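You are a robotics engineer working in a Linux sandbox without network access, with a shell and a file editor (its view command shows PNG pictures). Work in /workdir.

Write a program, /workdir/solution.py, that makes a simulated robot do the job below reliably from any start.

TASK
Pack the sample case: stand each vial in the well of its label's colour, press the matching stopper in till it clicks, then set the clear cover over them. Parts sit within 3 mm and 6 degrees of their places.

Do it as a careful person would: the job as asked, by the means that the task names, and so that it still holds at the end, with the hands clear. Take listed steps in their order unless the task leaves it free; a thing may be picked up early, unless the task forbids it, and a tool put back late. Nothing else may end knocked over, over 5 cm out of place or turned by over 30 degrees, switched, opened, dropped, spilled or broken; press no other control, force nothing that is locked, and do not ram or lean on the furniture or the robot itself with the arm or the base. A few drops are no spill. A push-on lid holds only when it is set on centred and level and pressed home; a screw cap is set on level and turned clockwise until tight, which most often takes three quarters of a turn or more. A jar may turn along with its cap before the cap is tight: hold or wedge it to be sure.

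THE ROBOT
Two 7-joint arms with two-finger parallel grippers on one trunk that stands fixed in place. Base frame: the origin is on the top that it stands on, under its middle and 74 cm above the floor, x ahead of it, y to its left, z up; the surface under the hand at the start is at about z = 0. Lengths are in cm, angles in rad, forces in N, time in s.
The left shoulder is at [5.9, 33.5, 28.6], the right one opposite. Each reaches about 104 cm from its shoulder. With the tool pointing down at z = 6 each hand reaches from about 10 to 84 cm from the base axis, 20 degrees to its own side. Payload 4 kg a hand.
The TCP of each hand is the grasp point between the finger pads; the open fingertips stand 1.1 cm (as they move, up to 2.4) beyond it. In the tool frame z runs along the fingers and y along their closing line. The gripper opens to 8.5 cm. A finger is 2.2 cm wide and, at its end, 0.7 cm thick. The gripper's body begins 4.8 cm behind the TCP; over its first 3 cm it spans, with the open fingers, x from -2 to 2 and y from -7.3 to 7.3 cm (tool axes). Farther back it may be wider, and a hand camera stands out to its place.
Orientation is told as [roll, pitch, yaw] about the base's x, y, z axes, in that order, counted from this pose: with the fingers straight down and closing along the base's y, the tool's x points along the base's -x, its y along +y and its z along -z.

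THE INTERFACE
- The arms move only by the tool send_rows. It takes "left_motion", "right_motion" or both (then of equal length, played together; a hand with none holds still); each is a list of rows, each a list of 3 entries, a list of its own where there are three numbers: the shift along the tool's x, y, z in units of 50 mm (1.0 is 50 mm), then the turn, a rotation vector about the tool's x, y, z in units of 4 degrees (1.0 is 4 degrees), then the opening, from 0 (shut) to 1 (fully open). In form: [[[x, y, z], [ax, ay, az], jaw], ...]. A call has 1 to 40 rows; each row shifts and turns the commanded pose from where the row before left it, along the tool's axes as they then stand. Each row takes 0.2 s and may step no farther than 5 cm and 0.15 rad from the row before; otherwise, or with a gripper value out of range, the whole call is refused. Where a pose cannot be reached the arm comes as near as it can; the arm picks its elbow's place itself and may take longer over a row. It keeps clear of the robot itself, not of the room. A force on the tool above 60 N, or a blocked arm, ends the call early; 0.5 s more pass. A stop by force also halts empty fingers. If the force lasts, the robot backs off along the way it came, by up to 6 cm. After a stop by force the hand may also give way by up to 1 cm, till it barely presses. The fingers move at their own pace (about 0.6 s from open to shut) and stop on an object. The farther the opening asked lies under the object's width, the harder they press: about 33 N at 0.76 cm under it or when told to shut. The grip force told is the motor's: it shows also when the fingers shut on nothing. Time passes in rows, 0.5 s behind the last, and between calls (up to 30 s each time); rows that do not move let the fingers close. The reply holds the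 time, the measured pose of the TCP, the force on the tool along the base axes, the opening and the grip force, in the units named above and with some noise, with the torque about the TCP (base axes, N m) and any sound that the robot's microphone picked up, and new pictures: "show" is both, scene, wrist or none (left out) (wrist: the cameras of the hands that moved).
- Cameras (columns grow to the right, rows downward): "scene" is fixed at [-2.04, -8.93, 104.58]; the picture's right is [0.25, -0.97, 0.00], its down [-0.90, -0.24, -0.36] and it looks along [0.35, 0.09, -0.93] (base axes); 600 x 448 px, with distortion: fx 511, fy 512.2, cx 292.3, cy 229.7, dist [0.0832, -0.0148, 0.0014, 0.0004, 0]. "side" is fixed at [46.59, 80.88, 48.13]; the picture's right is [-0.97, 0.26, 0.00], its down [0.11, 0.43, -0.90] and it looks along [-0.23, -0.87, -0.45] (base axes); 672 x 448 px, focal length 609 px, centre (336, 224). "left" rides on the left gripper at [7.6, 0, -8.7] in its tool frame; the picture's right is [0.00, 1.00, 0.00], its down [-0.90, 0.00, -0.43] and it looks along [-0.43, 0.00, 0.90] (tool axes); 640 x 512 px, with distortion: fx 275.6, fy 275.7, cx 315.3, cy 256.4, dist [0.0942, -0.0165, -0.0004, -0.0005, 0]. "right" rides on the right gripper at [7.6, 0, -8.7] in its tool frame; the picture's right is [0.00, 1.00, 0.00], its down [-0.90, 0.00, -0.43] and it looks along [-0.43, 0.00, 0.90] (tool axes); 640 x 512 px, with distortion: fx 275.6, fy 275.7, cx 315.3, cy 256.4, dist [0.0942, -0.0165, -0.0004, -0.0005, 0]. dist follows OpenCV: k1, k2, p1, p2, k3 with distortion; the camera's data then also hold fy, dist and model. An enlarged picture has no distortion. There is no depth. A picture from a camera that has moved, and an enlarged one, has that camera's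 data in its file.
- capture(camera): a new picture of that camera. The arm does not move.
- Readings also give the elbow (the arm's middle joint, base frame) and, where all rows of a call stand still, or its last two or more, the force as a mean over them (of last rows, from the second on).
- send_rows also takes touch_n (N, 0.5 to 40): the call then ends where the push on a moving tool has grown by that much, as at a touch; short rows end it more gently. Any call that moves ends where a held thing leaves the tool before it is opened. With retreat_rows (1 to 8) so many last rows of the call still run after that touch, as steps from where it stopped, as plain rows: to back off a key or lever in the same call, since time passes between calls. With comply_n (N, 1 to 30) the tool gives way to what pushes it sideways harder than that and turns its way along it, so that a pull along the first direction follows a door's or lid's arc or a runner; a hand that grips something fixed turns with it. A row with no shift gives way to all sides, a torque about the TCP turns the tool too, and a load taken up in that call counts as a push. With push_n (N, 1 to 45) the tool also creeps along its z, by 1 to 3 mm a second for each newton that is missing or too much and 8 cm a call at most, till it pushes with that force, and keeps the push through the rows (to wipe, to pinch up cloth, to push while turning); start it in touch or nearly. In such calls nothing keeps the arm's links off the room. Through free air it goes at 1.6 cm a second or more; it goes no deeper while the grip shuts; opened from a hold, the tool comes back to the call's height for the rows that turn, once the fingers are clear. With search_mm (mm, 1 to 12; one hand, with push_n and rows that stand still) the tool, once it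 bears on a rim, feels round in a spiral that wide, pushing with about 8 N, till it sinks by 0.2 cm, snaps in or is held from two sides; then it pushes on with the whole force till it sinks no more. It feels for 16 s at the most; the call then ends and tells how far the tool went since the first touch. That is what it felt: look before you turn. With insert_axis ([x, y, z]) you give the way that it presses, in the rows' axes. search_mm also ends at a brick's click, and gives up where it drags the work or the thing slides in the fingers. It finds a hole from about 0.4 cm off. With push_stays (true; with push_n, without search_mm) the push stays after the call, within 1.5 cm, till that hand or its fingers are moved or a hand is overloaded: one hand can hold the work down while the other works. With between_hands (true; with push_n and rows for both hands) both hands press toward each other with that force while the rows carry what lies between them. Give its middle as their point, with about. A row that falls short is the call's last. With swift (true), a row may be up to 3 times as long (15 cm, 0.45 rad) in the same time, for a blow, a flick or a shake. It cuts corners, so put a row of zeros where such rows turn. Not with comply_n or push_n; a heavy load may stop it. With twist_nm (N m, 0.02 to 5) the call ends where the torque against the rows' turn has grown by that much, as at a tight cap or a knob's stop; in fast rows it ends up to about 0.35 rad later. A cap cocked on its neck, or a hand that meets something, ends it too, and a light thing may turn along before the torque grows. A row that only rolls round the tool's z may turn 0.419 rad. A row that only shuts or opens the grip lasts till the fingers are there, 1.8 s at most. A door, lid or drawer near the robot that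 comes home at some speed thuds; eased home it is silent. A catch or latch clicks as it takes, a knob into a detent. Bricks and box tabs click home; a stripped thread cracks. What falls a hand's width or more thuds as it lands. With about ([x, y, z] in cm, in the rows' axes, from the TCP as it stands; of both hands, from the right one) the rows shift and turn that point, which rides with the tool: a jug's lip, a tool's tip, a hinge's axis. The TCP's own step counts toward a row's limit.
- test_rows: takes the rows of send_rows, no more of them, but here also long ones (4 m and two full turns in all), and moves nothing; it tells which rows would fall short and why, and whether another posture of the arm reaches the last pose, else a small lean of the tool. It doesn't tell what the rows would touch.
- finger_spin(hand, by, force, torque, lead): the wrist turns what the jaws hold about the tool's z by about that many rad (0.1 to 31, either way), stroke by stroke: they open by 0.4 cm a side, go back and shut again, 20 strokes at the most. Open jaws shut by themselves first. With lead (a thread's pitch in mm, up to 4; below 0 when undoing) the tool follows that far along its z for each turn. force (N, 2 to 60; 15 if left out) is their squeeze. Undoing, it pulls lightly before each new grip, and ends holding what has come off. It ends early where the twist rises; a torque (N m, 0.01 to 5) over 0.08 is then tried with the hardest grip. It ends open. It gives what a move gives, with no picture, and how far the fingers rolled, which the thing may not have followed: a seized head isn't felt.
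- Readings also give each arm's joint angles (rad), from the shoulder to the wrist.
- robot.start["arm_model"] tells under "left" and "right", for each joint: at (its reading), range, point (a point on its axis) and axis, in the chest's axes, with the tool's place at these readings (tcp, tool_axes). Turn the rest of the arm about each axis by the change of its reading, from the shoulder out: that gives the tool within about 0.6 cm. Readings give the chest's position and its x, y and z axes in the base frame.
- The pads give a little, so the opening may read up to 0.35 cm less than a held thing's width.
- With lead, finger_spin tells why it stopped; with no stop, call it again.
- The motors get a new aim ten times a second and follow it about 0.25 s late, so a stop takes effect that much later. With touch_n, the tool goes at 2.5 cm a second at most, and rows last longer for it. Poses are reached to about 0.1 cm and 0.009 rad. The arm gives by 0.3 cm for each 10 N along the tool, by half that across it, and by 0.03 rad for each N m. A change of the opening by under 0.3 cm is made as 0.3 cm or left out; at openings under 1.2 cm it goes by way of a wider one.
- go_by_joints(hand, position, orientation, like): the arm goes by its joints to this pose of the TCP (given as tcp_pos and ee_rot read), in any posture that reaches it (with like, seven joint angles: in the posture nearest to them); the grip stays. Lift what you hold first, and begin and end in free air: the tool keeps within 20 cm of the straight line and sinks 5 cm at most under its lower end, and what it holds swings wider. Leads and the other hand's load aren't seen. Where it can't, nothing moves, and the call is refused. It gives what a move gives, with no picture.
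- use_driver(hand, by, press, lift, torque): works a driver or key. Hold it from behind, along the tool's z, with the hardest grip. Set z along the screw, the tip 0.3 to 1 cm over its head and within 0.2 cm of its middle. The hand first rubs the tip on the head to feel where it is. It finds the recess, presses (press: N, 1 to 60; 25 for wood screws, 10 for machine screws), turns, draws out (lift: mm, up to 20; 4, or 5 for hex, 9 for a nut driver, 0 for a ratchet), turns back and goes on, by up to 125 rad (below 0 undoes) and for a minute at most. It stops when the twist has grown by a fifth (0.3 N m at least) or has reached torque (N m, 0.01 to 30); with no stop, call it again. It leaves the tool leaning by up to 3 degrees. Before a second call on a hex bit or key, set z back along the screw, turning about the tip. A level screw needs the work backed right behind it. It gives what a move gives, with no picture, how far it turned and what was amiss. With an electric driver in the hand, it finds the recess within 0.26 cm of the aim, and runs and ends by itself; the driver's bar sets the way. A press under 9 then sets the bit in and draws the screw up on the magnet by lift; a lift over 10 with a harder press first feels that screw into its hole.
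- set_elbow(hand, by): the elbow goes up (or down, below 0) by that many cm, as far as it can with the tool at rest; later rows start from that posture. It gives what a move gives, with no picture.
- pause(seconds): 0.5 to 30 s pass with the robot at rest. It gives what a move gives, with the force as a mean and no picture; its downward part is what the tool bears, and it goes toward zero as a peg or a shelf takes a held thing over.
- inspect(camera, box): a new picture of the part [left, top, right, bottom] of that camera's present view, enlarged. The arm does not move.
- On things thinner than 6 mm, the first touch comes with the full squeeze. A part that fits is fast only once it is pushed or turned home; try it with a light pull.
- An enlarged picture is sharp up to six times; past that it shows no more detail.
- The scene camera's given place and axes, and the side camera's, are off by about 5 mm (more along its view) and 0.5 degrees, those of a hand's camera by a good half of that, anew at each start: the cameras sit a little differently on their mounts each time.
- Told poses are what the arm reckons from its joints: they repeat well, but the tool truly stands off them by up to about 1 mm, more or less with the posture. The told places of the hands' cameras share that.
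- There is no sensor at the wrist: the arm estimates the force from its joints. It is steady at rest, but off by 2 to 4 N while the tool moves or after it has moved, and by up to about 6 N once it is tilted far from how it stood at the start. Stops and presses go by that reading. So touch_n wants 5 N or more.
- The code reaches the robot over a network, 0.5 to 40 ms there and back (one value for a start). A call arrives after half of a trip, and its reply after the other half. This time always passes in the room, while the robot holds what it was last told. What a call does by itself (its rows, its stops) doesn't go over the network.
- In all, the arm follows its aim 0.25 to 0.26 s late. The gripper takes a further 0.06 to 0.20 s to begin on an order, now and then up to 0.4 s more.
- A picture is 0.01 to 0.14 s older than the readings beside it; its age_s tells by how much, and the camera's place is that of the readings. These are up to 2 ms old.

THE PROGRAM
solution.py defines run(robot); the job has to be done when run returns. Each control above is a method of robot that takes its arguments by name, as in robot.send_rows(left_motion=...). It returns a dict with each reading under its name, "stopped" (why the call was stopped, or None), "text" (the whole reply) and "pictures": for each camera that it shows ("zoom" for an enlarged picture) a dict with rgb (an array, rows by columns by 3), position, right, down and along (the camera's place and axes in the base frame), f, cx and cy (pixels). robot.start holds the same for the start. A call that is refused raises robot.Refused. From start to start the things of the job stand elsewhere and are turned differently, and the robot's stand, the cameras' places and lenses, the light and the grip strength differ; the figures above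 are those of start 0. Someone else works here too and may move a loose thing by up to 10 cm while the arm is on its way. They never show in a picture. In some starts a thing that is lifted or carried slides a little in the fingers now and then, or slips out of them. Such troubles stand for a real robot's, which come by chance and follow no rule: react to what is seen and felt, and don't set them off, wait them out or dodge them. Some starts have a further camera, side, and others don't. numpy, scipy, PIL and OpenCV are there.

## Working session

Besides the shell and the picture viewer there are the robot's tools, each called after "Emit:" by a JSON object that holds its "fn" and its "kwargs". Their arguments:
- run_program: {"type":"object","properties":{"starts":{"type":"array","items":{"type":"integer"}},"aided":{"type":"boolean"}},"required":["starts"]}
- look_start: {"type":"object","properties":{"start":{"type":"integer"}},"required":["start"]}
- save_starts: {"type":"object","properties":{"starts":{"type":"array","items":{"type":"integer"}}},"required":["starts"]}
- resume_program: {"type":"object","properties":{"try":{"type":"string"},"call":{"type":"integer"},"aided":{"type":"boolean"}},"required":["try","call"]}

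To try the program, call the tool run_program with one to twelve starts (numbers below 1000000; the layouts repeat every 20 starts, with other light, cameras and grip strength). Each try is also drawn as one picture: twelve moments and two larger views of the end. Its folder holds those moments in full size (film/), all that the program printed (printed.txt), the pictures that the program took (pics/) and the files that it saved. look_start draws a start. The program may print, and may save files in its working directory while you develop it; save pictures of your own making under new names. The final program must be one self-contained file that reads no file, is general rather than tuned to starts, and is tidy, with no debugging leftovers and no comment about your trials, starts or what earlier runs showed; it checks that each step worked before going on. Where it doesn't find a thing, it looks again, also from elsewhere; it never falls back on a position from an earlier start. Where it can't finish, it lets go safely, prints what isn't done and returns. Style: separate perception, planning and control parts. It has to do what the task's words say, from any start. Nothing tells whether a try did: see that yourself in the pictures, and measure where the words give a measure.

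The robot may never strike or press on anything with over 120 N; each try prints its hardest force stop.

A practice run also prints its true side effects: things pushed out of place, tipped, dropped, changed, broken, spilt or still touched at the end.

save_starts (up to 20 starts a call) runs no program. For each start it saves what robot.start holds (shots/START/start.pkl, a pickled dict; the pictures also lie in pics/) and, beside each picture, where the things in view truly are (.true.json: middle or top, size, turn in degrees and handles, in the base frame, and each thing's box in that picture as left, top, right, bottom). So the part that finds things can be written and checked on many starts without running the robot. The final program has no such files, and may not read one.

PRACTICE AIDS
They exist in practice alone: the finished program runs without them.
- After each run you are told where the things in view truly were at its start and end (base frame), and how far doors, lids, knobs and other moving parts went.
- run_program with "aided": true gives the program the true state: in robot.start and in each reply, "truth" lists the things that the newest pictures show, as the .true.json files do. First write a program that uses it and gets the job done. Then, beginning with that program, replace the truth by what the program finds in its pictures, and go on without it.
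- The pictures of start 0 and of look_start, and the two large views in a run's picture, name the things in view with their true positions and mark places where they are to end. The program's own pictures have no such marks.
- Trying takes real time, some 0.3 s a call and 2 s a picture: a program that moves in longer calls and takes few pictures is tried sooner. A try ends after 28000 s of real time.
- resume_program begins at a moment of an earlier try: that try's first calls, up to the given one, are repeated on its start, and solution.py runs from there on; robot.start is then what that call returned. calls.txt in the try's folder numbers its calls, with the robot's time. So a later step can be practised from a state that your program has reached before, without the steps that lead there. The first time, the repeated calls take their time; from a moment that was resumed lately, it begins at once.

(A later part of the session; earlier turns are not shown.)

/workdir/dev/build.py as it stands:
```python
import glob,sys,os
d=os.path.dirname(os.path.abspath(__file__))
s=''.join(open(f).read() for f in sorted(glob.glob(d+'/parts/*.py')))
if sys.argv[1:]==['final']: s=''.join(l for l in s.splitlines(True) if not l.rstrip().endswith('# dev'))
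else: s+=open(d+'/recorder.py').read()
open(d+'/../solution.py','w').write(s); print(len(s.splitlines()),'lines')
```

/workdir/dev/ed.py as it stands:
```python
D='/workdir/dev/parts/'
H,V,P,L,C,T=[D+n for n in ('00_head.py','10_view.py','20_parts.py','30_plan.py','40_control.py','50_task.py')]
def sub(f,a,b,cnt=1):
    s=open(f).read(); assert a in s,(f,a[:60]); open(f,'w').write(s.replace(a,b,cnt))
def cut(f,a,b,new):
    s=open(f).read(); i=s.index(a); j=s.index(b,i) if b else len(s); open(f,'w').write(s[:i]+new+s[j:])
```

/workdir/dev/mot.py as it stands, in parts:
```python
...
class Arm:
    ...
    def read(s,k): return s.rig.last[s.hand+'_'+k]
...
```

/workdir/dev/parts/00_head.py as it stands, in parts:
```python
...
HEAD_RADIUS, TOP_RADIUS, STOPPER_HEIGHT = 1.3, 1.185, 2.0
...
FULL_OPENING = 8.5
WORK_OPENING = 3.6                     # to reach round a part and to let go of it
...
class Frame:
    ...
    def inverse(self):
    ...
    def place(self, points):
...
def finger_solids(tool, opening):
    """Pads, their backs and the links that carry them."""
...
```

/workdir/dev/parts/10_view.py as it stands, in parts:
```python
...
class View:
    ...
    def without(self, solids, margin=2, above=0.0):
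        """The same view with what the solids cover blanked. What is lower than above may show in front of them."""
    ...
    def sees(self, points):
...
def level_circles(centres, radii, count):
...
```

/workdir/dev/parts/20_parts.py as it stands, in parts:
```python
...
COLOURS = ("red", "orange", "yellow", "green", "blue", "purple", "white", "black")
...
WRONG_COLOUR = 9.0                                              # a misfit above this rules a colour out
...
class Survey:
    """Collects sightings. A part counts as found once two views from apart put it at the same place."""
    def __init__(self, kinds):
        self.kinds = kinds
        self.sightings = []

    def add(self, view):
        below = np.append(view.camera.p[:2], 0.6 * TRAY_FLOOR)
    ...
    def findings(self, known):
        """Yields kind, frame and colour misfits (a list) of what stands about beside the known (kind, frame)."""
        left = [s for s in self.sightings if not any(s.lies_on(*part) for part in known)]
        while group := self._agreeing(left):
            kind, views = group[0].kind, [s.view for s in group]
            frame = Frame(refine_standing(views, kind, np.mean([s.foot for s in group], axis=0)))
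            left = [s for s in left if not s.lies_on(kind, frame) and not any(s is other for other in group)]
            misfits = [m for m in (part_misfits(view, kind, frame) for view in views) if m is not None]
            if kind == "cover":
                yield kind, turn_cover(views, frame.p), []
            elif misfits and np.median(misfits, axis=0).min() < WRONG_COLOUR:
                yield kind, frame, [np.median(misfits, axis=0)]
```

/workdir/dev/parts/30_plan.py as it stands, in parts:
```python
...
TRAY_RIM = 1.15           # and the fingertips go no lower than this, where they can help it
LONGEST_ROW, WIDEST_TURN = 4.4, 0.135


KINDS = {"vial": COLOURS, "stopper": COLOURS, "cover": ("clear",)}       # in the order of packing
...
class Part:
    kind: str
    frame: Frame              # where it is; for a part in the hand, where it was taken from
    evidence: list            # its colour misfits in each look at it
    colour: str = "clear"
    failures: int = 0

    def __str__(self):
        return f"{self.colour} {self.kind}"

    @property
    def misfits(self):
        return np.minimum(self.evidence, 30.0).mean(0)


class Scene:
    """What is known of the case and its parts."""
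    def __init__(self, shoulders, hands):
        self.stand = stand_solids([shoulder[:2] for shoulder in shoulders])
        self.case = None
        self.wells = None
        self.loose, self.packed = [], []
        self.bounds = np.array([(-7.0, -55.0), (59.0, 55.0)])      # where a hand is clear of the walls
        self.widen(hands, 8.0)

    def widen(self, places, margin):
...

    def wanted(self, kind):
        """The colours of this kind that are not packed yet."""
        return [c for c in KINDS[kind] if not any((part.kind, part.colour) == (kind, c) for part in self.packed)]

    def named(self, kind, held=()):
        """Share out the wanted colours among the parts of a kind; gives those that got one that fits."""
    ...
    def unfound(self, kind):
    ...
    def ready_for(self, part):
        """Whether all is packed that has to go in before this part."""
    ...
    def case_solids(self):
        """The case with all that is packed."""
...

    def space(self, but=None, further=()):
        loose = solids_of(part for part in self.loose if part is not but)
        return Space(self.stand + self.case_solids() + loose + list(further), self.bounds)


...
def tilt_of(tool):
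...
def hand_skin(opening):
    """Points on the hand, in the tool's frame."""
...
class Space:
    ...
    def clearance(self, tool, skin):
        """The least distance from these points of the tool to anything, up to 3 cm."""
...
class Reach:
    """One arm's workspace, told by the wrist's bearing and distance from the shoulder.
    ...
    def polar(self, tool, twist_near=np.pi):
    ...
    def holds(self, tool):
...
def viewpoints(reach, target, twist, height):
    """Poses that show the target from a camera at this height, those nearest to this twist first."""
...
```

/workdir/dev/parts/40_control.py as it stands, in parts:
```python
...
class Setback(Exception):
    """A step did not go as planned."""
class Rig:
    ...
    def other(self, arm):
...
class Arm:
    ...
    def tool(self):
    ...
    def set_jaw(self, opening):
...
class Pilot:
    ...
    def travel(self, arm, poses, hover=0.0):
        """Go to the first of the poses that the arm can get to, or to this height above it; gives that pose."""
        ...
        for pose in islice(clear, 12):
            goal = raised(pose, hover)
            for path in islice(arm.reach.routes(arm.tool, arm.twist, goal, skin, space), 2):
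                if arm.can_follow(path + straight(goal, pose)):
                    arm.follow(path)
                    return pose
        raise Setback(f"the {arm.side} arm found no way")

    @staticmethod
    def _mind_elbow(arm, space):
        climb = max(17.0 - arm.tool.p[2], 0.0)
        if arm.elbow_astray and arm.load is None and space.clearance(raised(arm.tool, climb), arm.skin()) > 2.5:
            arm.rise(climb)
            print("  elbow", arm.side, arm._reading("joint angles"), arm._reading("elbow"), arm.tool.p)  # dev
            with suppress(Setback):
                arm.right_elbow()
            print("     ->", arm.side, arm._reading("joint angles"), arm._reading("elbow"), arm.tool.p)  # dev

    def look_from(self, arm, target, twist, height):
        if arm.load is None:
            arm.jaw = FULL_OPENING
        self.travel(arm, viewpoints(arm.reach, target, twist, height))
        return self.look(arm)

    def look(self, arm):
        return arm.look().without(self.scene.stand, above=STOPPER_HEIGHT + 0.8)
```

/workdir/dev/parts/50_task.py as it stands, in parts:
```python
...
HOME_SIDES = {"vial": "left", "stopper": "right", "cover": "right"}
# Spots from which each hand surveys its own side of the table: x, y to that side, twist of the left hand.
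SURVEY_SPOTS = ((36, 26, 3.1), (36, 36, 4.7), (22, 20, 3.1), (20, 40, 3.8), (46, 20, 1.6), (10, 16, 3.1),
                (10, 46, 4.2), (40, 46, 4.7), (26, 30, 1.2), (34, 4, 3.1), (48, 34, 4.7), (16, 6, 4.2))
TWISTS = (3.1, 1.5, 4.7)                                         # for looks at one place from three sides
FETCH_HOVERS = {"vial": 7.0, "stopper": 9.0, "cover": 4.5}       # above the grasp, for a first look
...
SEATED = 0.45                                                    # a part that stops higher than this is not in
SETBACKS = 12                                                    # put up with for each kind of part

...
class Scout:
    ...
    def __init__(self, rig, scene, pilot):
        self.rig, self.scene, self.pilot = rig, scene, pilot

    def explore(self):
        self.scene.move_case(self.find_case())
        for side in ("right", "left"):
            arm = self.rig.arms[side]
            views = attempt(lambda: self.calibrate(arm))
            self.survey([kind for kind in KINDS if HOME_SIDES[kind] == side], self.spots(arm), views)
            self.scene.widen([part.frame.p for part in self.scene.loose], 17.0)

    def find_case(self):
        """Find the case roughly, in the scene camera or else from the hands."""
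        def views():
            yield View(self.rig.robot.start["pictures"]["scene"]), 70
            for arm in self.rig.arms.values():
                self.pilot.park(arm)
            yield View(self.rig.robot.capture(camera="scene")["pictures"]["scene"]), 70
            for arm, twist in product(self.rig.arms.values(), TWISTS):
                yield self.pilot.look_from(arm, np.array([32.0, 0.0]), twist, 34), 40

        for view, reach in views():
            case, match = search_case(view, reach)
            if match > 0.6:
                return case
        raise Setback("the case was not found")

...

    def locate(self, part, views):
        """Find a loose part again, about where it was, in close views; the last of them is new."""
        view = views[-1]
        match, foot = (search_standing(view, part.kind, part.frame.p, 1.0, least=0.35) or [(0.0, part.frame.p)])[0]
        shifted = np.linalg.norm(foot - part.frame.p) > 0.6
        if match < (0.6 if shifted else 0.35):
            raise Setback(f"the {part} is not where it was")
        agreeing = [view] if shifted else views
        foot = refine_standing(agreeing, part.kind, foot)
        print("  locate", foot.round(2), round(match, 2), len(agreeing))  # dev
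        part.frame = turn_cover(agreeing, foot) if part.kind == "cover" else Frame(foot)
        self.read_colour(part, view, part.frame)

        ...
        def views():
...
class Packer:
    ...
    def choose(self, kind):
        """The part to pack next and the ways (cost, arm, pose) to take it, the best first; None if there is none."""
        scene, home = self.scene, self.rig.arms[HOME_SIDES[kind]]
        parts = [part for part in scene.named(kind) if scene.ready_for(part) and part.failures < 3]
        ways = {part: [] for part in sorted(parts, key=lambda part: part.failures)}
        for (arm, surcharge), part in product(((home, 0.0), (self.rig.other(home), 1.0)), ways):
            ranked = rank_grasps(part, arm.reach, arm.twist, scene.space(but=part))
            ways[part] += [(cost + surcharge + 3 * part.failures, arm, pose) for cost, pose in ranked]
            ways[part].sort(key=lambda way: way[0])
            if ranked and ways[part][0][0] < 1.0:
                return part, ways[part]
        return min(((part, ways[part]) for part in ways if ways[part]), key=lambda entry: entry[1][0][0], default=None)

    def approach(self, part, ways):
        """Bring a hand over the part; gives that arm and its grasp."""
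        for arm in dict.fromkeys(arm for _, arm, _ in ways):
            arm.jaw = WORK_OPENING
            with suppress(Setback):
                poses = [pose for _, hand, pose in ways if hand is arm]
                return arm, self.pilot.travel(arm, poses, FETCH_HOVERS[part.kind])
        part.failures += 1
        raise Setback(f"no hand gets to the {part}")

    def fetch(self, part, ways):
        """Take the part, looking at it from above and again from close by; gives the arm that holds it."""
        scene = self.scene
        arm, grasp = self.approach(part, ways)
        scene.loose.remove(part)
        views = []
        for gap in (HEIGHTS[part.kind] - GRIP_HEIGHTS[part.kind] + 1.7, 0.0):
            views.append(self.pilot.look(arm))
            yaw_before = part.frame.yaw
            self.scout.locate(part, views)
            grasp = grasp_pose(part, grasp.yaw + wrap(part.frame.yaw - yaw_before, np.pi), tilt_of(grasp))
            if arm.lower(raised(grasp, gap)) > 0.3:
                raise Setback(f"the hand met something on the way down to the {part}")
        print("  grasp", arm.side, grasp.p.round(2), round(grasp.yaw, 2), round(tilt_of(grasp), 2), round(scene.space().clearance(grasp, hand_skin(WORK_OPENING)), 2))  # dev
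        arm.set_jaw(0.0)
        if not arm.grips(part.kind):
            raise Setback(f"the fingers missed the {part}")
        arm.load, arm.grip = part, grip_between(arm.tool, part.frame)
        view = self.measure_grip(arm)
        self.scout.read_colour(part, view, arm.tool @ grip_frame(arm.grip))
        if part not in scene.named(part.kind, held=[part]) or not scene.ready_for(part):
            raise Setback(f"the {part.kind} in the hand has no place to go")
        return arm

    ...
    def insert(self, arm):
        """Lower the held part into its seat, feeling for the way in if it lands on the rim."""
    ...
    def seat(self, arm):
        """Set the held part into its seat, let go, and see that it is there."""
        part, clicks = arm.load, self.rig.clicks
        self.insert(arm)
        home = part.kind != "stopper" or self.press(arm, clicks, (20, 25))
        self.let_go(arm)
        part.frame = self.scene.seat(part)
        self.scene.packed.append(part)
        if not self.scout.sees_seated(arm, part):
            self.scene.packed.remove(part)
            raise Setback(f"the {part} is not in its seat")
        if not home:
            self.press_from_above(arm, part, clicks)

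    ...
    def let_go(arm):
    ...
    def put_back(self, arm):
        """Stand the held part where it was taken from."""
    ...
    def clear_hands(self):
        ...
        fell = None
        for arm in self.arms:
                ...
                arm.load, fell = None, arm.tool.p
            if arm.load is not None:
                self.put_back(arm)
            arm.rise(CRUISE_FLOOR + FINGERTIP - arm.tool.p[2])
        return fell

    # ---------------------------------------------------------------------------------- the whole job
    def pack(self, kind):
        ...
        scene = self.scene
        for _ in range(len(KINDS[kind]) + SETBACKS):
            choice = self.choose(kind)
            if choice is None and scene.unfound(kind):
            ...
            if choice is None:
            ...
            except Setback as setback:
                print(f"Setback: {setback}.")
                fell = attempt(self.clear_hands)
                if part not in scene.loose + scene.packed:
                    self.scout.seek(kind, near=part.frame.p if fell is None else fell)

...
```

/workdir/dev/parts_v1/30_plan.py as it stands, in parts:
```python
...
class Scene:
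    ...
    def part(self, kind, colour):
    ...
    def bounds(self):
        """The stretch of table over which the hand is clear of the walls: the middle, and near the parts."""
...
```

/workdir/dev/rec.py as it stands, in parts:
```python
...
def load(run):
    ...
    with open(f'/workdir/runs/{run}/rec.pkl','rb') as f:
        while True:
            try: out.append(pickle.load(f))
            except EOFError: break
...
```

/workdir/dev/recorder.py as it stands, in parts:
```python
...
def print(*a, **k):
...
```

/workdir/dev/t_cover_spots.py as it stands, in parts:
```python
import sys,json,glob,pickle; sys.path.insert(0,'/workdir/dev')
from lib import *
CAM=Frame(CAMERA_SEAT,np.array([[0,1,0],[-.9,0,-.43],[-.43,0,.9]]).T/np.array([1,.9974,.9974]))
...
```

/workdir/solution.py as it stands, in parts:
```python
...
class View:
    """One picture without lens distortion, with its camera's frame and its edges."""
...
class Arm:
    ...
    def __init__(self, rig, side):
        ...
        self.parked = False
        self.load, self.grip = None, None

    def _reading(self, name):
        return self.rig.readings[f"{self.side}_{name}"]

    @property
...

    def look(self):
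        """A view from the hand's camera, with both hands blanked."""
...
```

```bash
cd /workdir; cat > /tmp/e.py <<'E'
import sys; sys.path.insert(0,'/workdir/dev')
from ed import *
s=open(L).read()
s=s.rstrip('\n')+'''


TABLE = np.array([(x, y, STOPPER_HEIGHT) for x in np.arange(-8, 61, 3.0) for y in np.arange(-75, 76, 3.0)])


def lookouts(reach):
    """Poses all over an arm's workspace from which to look at the table."""
    grid = product(np.arange(-1.9, 2.0, 0.32), (26.5, 36, 47), (21.0,), np.linspace(0.9, 5.4, 7), (0.0, -0.45))
    return [tool for tool in (reach.tool(*q) for q in grid) if reach.holds(tool)]


def slants_in(view):
    """How slantwise a view shows each point of TABLE; not a number where it doesn't show well."""
    rays = view.camera.p - TABLE
    slants = rays[:, :2] / rays[:, 2:]
    shows = view.sees(level_circles(TABLE, (1.5,), 4)[0]).all(1) & (np.linalg.norm(slants, axis=1) < 1.05)
    return np.where(shows[:, None], slants, np.nan)


class Search:
    """Keeps account of the sides from which the table round a focus has been seen."""

    def __init__(self, focus, spread):
        self.worth = self._round(focus, spread)
        self.seen = []

    @staticmethod
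    def _round(place, spread):
        return np.exp(-0.5 * (np.linalg.norm(TABLE[:, :2] - place[:2], axis=1) / spread) ** 2)

    def _fresh(self, slants):
        fresh = np.isfinite(slants[..., 0])
        for seen in self.seen:
            fresh &= ~(np.linalg.norm(slants - seen, axis=-1) < 0.4)
        return fresh

    def note(self, view):
        slants = slants_in(view)
        self.worth = self.worth * np.where(self._fresh(slants), 0.45, 1.0)
        self.seen.append(slants)

    def gains(self, slants, leads):
        """What views with these slants are worth; more if they show the places where something was sighted."""
        return self._fresh(slants) @ sum((4 * self._round(lead, 2.0) for lead in leads), self.worth)
'''
open(L,'w').write(s)
sub(L,'''    colour: str = "clear"
    failures: int = 0
''','''    colour: str = "clear"
''')
sub(L,'''        self.loose, self.packed = [], []
''','''        self.loose, self.packed = [], []
        self.failures = Counter()                                  # by each part's name
''')
sub(L,'''    def wanted(self, kind):''','''    def add(self, part):
        self.loose.append(part)
        self.widen([part.frame.p], WALL_GAP)

    def wanted(self, kind):''')
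sub(L,'LONGEST_ROW, WIDEST_TURN = 4.4, 0.135\n\n','WALL_GAP = 17.0           # no wall is this near to a part\nLONGEST_ROW, WIDEST_TURN = 4.4, 0.135\n')
sub(L,'''    def space(self, but=None''','''    def behind_stand(self, view):
        """The view with the robot's stand blanked."""
        return view.without(self.stand, above=STOPPER_HEIGHT + 0.8)

    def space(self, but=None''')
sub(C,'''        return self.look(arm)

    def look(self, arm):
        return arm.look().without(self.scene.stand, above=STOPPER_HEIGHT + 0.8)
''','''        return self.scene.behind_stand(arm.look())
''')
sub(C,'''    def look_from(self, arm, target, twist, height):
        if arm.load is None:
            arm.jaw = FULL_OPENING
        self.travel(arm, viewpoints(arm.reach, target, twist, height))
        return self.scene.behind_stand(arm.look())
''','''    def look_from(self, arm, poses):
        if arm.load is None:
            arm.jaw = FULL_OPENING
        self.travel(arm, poses)
        return self.scene.behind_stand(arm.look())

    def look_at(self, arm, target, twist, height):
        return self.look_from(arm, viewpoints(arm.reach, target, twist, height))
''')
s=open(T).read().replace('self.pilot.look_from(','self.pilot.look_at('); open(T,'w').write(s)
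sub(T,'views.append(self.pilot.look(arm))','views.append(scene.behind_stand(arm.look()))')
cut(T,'# Spots from which','TWISTS = ','')
sub(T,'''        self.rig, self.scene, self.pilot = rig, scene, pilot

    def explore(self):''','''        self.rig, self.scene, self.pilot = rig, scene, pilot
        self.outlooks = {}

    def explore(self):''')
cut(T,'''            self.survey([kind for kind in KINDS if HOME''','''    def find_case''','''            self.foresee(arm, views[-1])
            self.survey([kind for kind in KINDS if HOME_SIDES[kind] == side], [arm] * 14, self.home(arm), 18.0, views)

    def home(self, arm):
        """The middle of the parts on this arm's side of the case."""
        return self.scene.case.p + (0.0, 28.0 * arm.sign, 0.0)

''')
cut(T,'''    @staticmethod
    def spots(arm):''','''    def locate(self''','''    def foresee(self, arm, view):
        """Work out from the arm's present view what would show of the table from each of its lookouts."""
        poses, slants = lookouts(arm.reach), []
        camera, view = arm.tool.inverse() @ view.camera, copy(view)
        for pose in poses:
            view.camera = pose @ camera
            slants.append(slants_in(self.scene.behind_stand(view)))
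        self.outlooks[arm] = poses, np.array(slants, np.float32)

    def survey(self, kinds, arms, focus, spread, views=(), enough=0):
        """Look about round focus, once with each of the arms listed, till only enough parts are left unfound."""
        scene, search = self.scene, Search(focus, spread)
        survey = Survey([kind for kind in KINDS if scene.unfound(kind)])

        def take(view):
            search.note(view)
            survey.add(view.without(scene.case_solids()))
            for finding in survey.findings([(part.kind, part.frame) for part in scene.loose]):
                scene.add(Part(*finding))
                p = scene.loose[-1]; print("found", p.kind, p.frame.p.round(2), round(p.frame.yaw, 3), p.evidence and [(COLOURS[i], round(float(p.misfits[i]), 1)) for i in p.misfits.argsort()[:2]])  # dev

        for view in views:
            take(view)
        for arm in arms:
            if sum(map(scene.unfound, kinds)) <= enough:
                return
            poses, slants = self.outlooks[arm]
            gains = search.gains(slants, survey.leads(kinds))
            with suppress(Setback):
                take(self.pilot.look_from(arm, (poses[index] for index in np.argsort(-gains))))
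                print("  look", arm.side, arm.tool.p.round(), round(arm.twist, 1), round(tilt_of(arm.tool), 2), round(gains.max(), 1), len(survey.leads(kinds)))  # dev

    def seek(self, kind, near=None):
        """Look for one more part of this kind: round a place, or else all over the table."""
        home = self.rig.arms[HOME_SIDES[kind]]
        if near is None:
            arms, focus, spread = [home] * 14 + [self.rig.other(home)] * 10, self.home(home), 35.0
        else:
            nearer = min(self.rig.arms.values(), key=lambda arm: abs(near[1] - 15 * home.sign - 15 * arm.sign))
            arms, focus, spread = [nearer] * 7, near, 8.0
        self.survey([kind], arms, focus, spread, enough=max(self.scene.unfound(kind) - 1, 0))

''')
sub(T,'''            nearer = min(self.rig.arms.values(), key=lambda arm: abs(near[1] - 15 * home.sign - 15 * arm.sign))
            arms, focus, spread = [nearer] * 7, near, 8.0''','''            arms, focus, spread = [home if near[1] * home.sign > -15 else self.rig.other(home)] * 7, near, 8.0''')
sub(P,'''        self.sightings = []

''','''        self.sightings, self.unexplained = [], []

''')
sub(P,'''            elif misfits and np.median(misfits, axis=0).min() < WRONG_COLOUR:
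                yield kind, frame, [np.median(misfits, axis=0)]
''','''            elif misfits and np.median(misfits, axis=0).min() < WRONG_COLOUR:
                yield kind, frame, [np.median(misfits, axis=0)]
        self.unexplained = left

    def leads(self, kinds):
        """Where the last two views showed something that is worth another look."""
        recent = list(dict.fromkeys(s.view for s in self.sightings))[-2:]
        return [s.foot for s in self.unexplained if s.kind in kinds and s.match > 0.65 and s.view in recent]
''')
# failures by name
sub(T,'''        parts = [part for part in scene.named(kind) if scene.ready_for(part) and part.failures < 3]
        ways = {part: [] for part in sorted(parts, key=lambda part: part.failures)}
''','''        parts = [part for part in scene.named(kind) if scene.ready_for(part) and scene.failures[str(part)] < FAILURES]
        ways = {part: [] for part in sorted(parts, key=lambda part: scene.failures[str(part)])}
''')
sub(T,'(cost + surcharge + 3 * part.failures, arm, pose)','(cost + surcharge + 0.4 * scene.failures[str(part)], arm, pose)')
sub(T,'''        part.failures += 1
        raise Setback(f"no hand''','''        raise Setback(f"no hand''')
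sub(T,'''        part.failures += 1
        self.let_go(arm)
        self.scene.loose.append(part)''','''        self.let_go(arm)
        self.scene.add(part)''')
sub(T,'''                print(f"Setback: {setback}.")
''','''                print(f"Setback: {setback}.")
                scene.failures[str(part)] += 1
''')
sub(T,'''SETBACKS = 12                                                    # put up with for each kind of part''','''FAILURES = 7                                                     # put up with for each part''')
sub(T,'''        for _ in range(len(KINDS[kind]) + SETBACKS):
''','''        while True:
''')
sub(T,'''            if arm.load is not None:
                self.put_back(arm)
''','''            if arm.load is not None:
                self.put_back(arm)
            if arm.jaw < WORK_OPENING:
                arm.set_jaw(WORK_OPENING)
''')
E
python3 /tmp/e.py; cat > dev/t_search.py <<'E'
import sys,time; sys.path.insert(0,'/workdir/dev')
from t_cover_spots import *
import t_cover_spots as S
for case,lim in (((23,6),55),((31,-4),60),((32,-17),65)):
    scene=Scene([(6,33),(6,-33)],[(42,20,28)]); scene.bounds[0,1]=-lim
    reach=Reach((6,-33,28.6)); poses=lookouts(reach); t=time.time()
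    v=copy(base); v.camera=poses[0]@CAM; v=v.without(finger_solids(poses[0],8.5),above=-99); sl=[]
    for p in poses: v.camera=p@CAM; sl.append(slants_in(scene.behind_stand(v)))
    sl=np.array(sl,np.float32); print(len(poses),time.time()-t)
    se=Search(np.array([case[0],case[1]-28]),18.); space=scene.space(); first=np.full(len(TABLE),99)
    for k in range(14):
        t=time.time(); g=se.gains(sl,[])
        i=next(i for i in np.argsort(-g) if space.clearance(poses[i],hand_skin(8.5))>.05)
        v.camera=poses[i]@CAM; se.note(scene.behind_stand(v)); print(k,reach.polar(poses[i]),poses[i].p.round(),round(g[i],1),round(time.time()-t,2))
        d=np.linalg.norm(np.array(se.seen)-se.seen[-1],axis=-1); first=np.where((d>.35).any(0),np.minimum(first,k+1),first)
    F=first.reshape(23,-1).T; ys=np.arange(-75,76,3)
    for row,y in list(zip(F,ys))[::-1]:
        if case[1]-52<y<case[1]-5: print('%3d '%y,' '.join(' .' if v==99 else '%2d'%v for v in row))
E
python3 dev/t_search.py
```

```text
546 0.8586323261260986
0 [ 0.66 26.5  21.    2.4   0.  ] [ 27. -17.  21.] 104.9 0.01
1 [ 0.02 26.5  21.    2.4   0.  ] [ 32. -32.  21.] 56.2 0.04
2 [ 0.98 26.5  21.    0.9   0.  ] [ 21. -11.  21.] 45.0 0.04
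3 [-0.3  26.5  21.    1.65  0.  ] [ 31. -41.  21.] 26.0 0.05
4 [ 1.3  26.5  21.    4.65  0.  ] [13. -7. 21.] 22.0 0.07
5 [ 0.34 36.   21.    3.15  0.  ] [ 40. -21.  21.] 16.6 0.08
6 [ 0.66 47.   21.    3.15  0.  ] [43. -4. 21.] 11.8 0.1
7 [ 1.3 26.5 21.   2.4  0. ] [13. -7. 21.] 10.3 0.12
8 [-0.3  36.   21.    3.15  0.  ] [ 40. -44.  21.] 8.7 0.15
9 [ 0.98 47.   21.    0.9   0.  ] [32.  6. 21.] 6.0 0.16
10 [ 0.02 26.5  21.    5.4   0.  ] [ 32. -32.  21.] 5.6 0.17
11 [-0.62 26.5  21.    5.4   0.  ] [ 28. -48.  21.] 4.4 0.19
12 [ 1.3  47.   21.    3.15  0.  ] [19. 12. 21.] 3.8 0.22
13 [ 1.62 26.5  21.    0.9   0.  ] [ 5. -7. 21.] 2.9 0.23
  0   .  .  .  .  . 10  5  5  5  3  3  3  6  6  3  3  3  6  7 10 10 10  .
 -3   .  .  .  .  . 10  5  5  5  5  3  3  3  3  3  3  3  6  6  .  .  .  .
 -6   .  .  .  .  8  8  3  5  5  5  3  3  3  3  3  3  3  6  6  7  .  .  .
 -9   . 14  5  5  5  3  3  3  3  3  3  3  3  3  3  2  2  3  6  7  .  .  .
-12   .  8  5  5  5  3  3  3  3  3  3  2  3  3  3  2  2  3  3  6  .  .  .
-15   .  8  5  5  5  3  3  3  3  3  2  2  3  3  3  2  2  3  6  6  6  .  .
-18   .  8  5  5  5  3  3  3  3  2  2  2  2  3  3  2  2  6  6  6  6 11  .
-21   .  5  5  5  5  3  3  3  2  2  2  2  2  2  2  2  2  6  6  6  6  7  .
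-24   .  .  5  5  5  3  3  2  2  2  2  2  2  2  2  2  2  4  6  6  6  6  .
-27   .  .  .  5  .  .  5  3  4  2  2  2  2  2  2  2  2  4  6  6  6  7  9
-30   .  .  .  .  .  .  .  5  5  2  2  2  2  2  2  2  4  6  6  6  6  9  .
-33   .  .  .  .  .  .  . 11  4  4  2  2  2  2  2  2  4  6  6  6  9  9  .
-36   .  .  .  .  .  .  .  4  4  4  2  2  2  2  2  2  4  6  6  6  6  6  .
-39   .  .  .  .  .  .  4  4  2  2  2  2  2  2  2  2  4  4  6  6  6  6  .
-42   .  .  .  .  .  .  4  4  4  4  2  2  2  2  4  4  4  6  6  6  6  6  .
-45   .  .  .  .  .  . 11  4  4  4  4  4  4  4  4  4  6  6  6  6  6  .  .
546 0.8373231887817383
0 [ 0.02 26.5  21.    3.15  0.  ] [ 32. -32.  21.] 109.6 0.01
1 [ 0.34 26.5  21.    3.9   0.  ] [ 31. -24.  21.] 60.2 0.02
2 [-0.3 26.5 21.   2.4  0. ] [ 31. -41.  21.] 40.5 0.04
3 [ 0.66 36.   21.    3.9   0.  ] [ 34. -11.  21.] 26.5 0.05
4 [-0.62 26.5  21.    1.65  0.  ] [ 28. -48.  21.] 23.4 0.07
5 [ 0.98 26.5  21.    0.9   0.  ] [ 21. -11.  21.] 16.4 0.08
6 [-0.3  36.   21.    3.15  0.  ] [ 40. -44.  21.] 14.0 0.1
7 [ 0.66 47.   21.    3.15  0.  ] [43. -4. 21.] 8.6 0.12
8 [ 0.98 26.5  21.    4.65  0.  ] [ 21. -11.  21.] 7.1 0.15
9 [-0.62 36.   21.    5.4   0.  ] [ 35. -54.  21.] 6.8 0.16
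10 [-0.3 26.5 21.   5.4  0. ] [ 31. -41.  21.] 6.2 0.18
11 [-0.94 26.5  21.    3.9  -0.45] [  8. -52.  21.] 4.3 0.23
12 [ 1.62 26.5  21.    4.65  0.  ] [ 5. -7. 21.] 4.1 0.22
13 [ 0.34 36.   21.    3.15  0.  ] [ 40. -21.  21.] 4.0 0.24
-12   . 13 13 13  9  6  4  4  4  4  2  2  2  2  2  2  4  4  6  8  8  8  8
-15   . 13 13  9  9  6  4  4  4  4  2  2  2  2  2  2  2  2  8  8  8  8  8
-18   . 13 13  9  9  6  6  4  4  6  6  2  2  2  2  2  2  2  4  7  8  8  8
-21   . 13  9  9  9  6  6  6  6  6  6  2  2  2  2  2  2  2  2  4  4  8  8
-24   .  . 13  9  9  6  6  2  2  2  2  2  2  2  2  2  2  2  2  3  3  4  .
-27   .  .  .  9 13 13  9  6  3  2  2  2  2  2  2  2  2  2  2  3  3  3  8
-30   .  .  .  .  .  .  .  3  3  2  2  2  2  2  2  2  2  2  2  3  3  3  .
-33   .  .  .  .  .  .  .  5  5  2  2  2  2  2  2  2  2  2  2  3  3  3  .
-36   .  .  .  .  .  .  .  2  2  2  2  2  2  2  2  3  2  2  2  3  3  3  .
-39   .  .  .  .  .  . 11  5  2  2  2  2  2  2  3  3  3  2  2  3  3  7  .
-42   .  .  .  .  .  5  5  3  3  3  3  3  2  2  3  3  3  2  2  3  7  7  .
-45   .  .  .  .  .  5  5  5  5  5  5  5  2  2  3  3  3  2  3  7 10 11  .
-48   .  .  .  .  .  5  5  5  5  5  5  3  3  3  3  3  3  3  3  7 10  .  .
-51   .  .  .  .  .  5  5  5  5  5  3  3  3  3  3  3  3  5  5  7  7  .  .
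-54   .  .  .  .  . 12 11  5  5  5  3  3  3  3  3  5  5  5  5  7 10  .  .
546 0.9619762897491455
0 [-0.3  26.5  21.    3.15  0.  ] [ 31. -41.  21.] 106.7 0.01
1 [-0.62 36.   21.    2.4   0.  ] [ 35. -54.  21.] 64.2 0.02
2 [ 0.02 26.5  21.    3.9   0.  ] [ 32. -32.  21.] 41.0 0.04
3 [-0.94 26.5  21.    5.4   0.  ] [ 22. -54.  21.] 27.6 0.06
4 [ 0.02 36.   21.    3.15  0.  ] [ 42. -32.  21.] 21.2 0.08
5 [-0.94 26.5  21.    1.65  0.  ] [ 22. -54.  21.] 15.5 0.09
6 [ 0.66 26.5  21.    0.9   0.  ] [ 27. -17.  21.] 12.2 0.11
7 [-0.62 36.   21.    4.65  0.  ] [ 35. -54.  21.] 8.6 0.15
8 [ 0.34 36.   21.    3.15  0.  ] [ 40. -21.  21.] 7.9 0.16
9 [ 0.98 26.5  21.    4.65  0.  ] [ 21. -11.  21.] 5.1 0.2
10 [-0.3  47.   21.    1.65  0.  ] [ 51. -47.  21.] 4.8 0.19
11 [-0.94 26.5  21.    3.15  0.  ] [ 22. -54.  21.] 4.1 0.2
12 [-0.3 26.5 21.   5.4  0. ] [ 31. -41.  21.] 3.2 0.23
13 [ 0.66 36.   21.    3.9   0.  ] [ 34. -11.  21.] 2.9 0.23
-24   .  .  .  . 10 10  7  7  7  7  5  5  3  3  3  3  3  3  5  5  9  9  .
-27   .  .  .  .  .  .  7  7  3  7  5  5  3  3  3  3  3  3  3  5  9  9  .
-30   .  .  .  .  .  .  .  7  7  7  3  3  3  3  3  3  3  3  3  5  9  9  .
-33   .  .  .  .  .  .  .  6  6 10  3  3  3  2  2  2  2  3  3  5  9  9 11
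-36   .  .  .  .  .  .  .  6  6  3  3  2  2  2  2  2  2  3  3  5  5  9 11
-39   .  .  .  .  .  .  4  3  3  3  2  2  2  2  2  2  2  3  3  5  3  3 11
-42   .  .  .  6  6  6  4  3  3  3  3  2  2  2  2  2  2  3  5  3  3  3 11
-45   .  .  6  6  6  6  4  2  3  3  3  2  2  2  2  2  2  2  3  3  3  3 11
-48   .  .  .  6  6  6  6  4  4  4  3  2  2  2  2  2  2  2  3  3  3  5 11
-51   .  .  .  .  6  6  4  4  4  4  2  2  2  2  2  2  2  3  3  3  3  5 11
-54   .  .  .  .  6  6  4  4  4  2  2  2  2  2  2  2  2  3  3  3  5  5 11
-57   .  . 12 12 12  6  4  4  2  2  2  2  2  2  2  2  2  4  4  5  8  8  8
-60   .  . 12 12  .  .  6  4  2  2  2  2  2  2  2  2  4  4  4  4  8  8  8
-63   .  .  .  .  .  . 12  4  4  2  2  2  2  2  2  2  4  4  4  8  8  8  .
-66   .  .  .  .  .  . 12  4  4  4  2  2  2  2  2  2  4  4  .  .  .  .  .
```

```bash
cd /workdir; cat > /tmp/e.py <<'E'
import sys; sys.path.insert(0,'/workdir/dev')
from ed import *
sub(C,'''        self.load, self.grip = None, None

''','''        self.load, self.grip = None, None
        self.first_view = View(start["pictures"][side]).without(finger_solids(self.tool, FULL_OPENING))
        self.camera_seat = self.tool.inverse() @ self.first_view.camera

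''')
sub(C,'''    def look(self):''','''    def foresee(self, pose):
        """A view that tells what would be in sight from a pose."""
        view = copy(self.first_view)
        view.camera = pose @ self.camera_seat
        return view

    def look(self):''')
cut(T,'    def foresee(self, arm, view):','    def survey(','')
sub(T,'''            self.foresee(arm, views[-1])
''','')
sub(T,'''        self.outlooks = {}
''','''        self.lookouts = {arm: lookouts(arm.reach) for arm in rig.arms.values()}
        self.slants = {arm: np.float32([slants_in(scene.behind_stand(arm.foresee(pose))) for pose in poses])
                       for arm, poses in self.lookouts.items()}
''')
sub(T,'''            poses, slants = self.outlooks[arm]
            gains = search.gains(slants, survey.leads(kinds))
''','''            gains = search.gains(self.slants[arm], survey.leads(kinds))
''')
sub(T,'(poses[index] for index in np.argsort(-gains))','(self.lookouts[arm][index] for index in np.argsort(-gains))')
E
python3 /tmp/e.py; python3 dev/build.py; python3 -m pyflakes solution.py 2>&1 | head
```

```text
1674 lines
python3.13: No module named pyflakes
```

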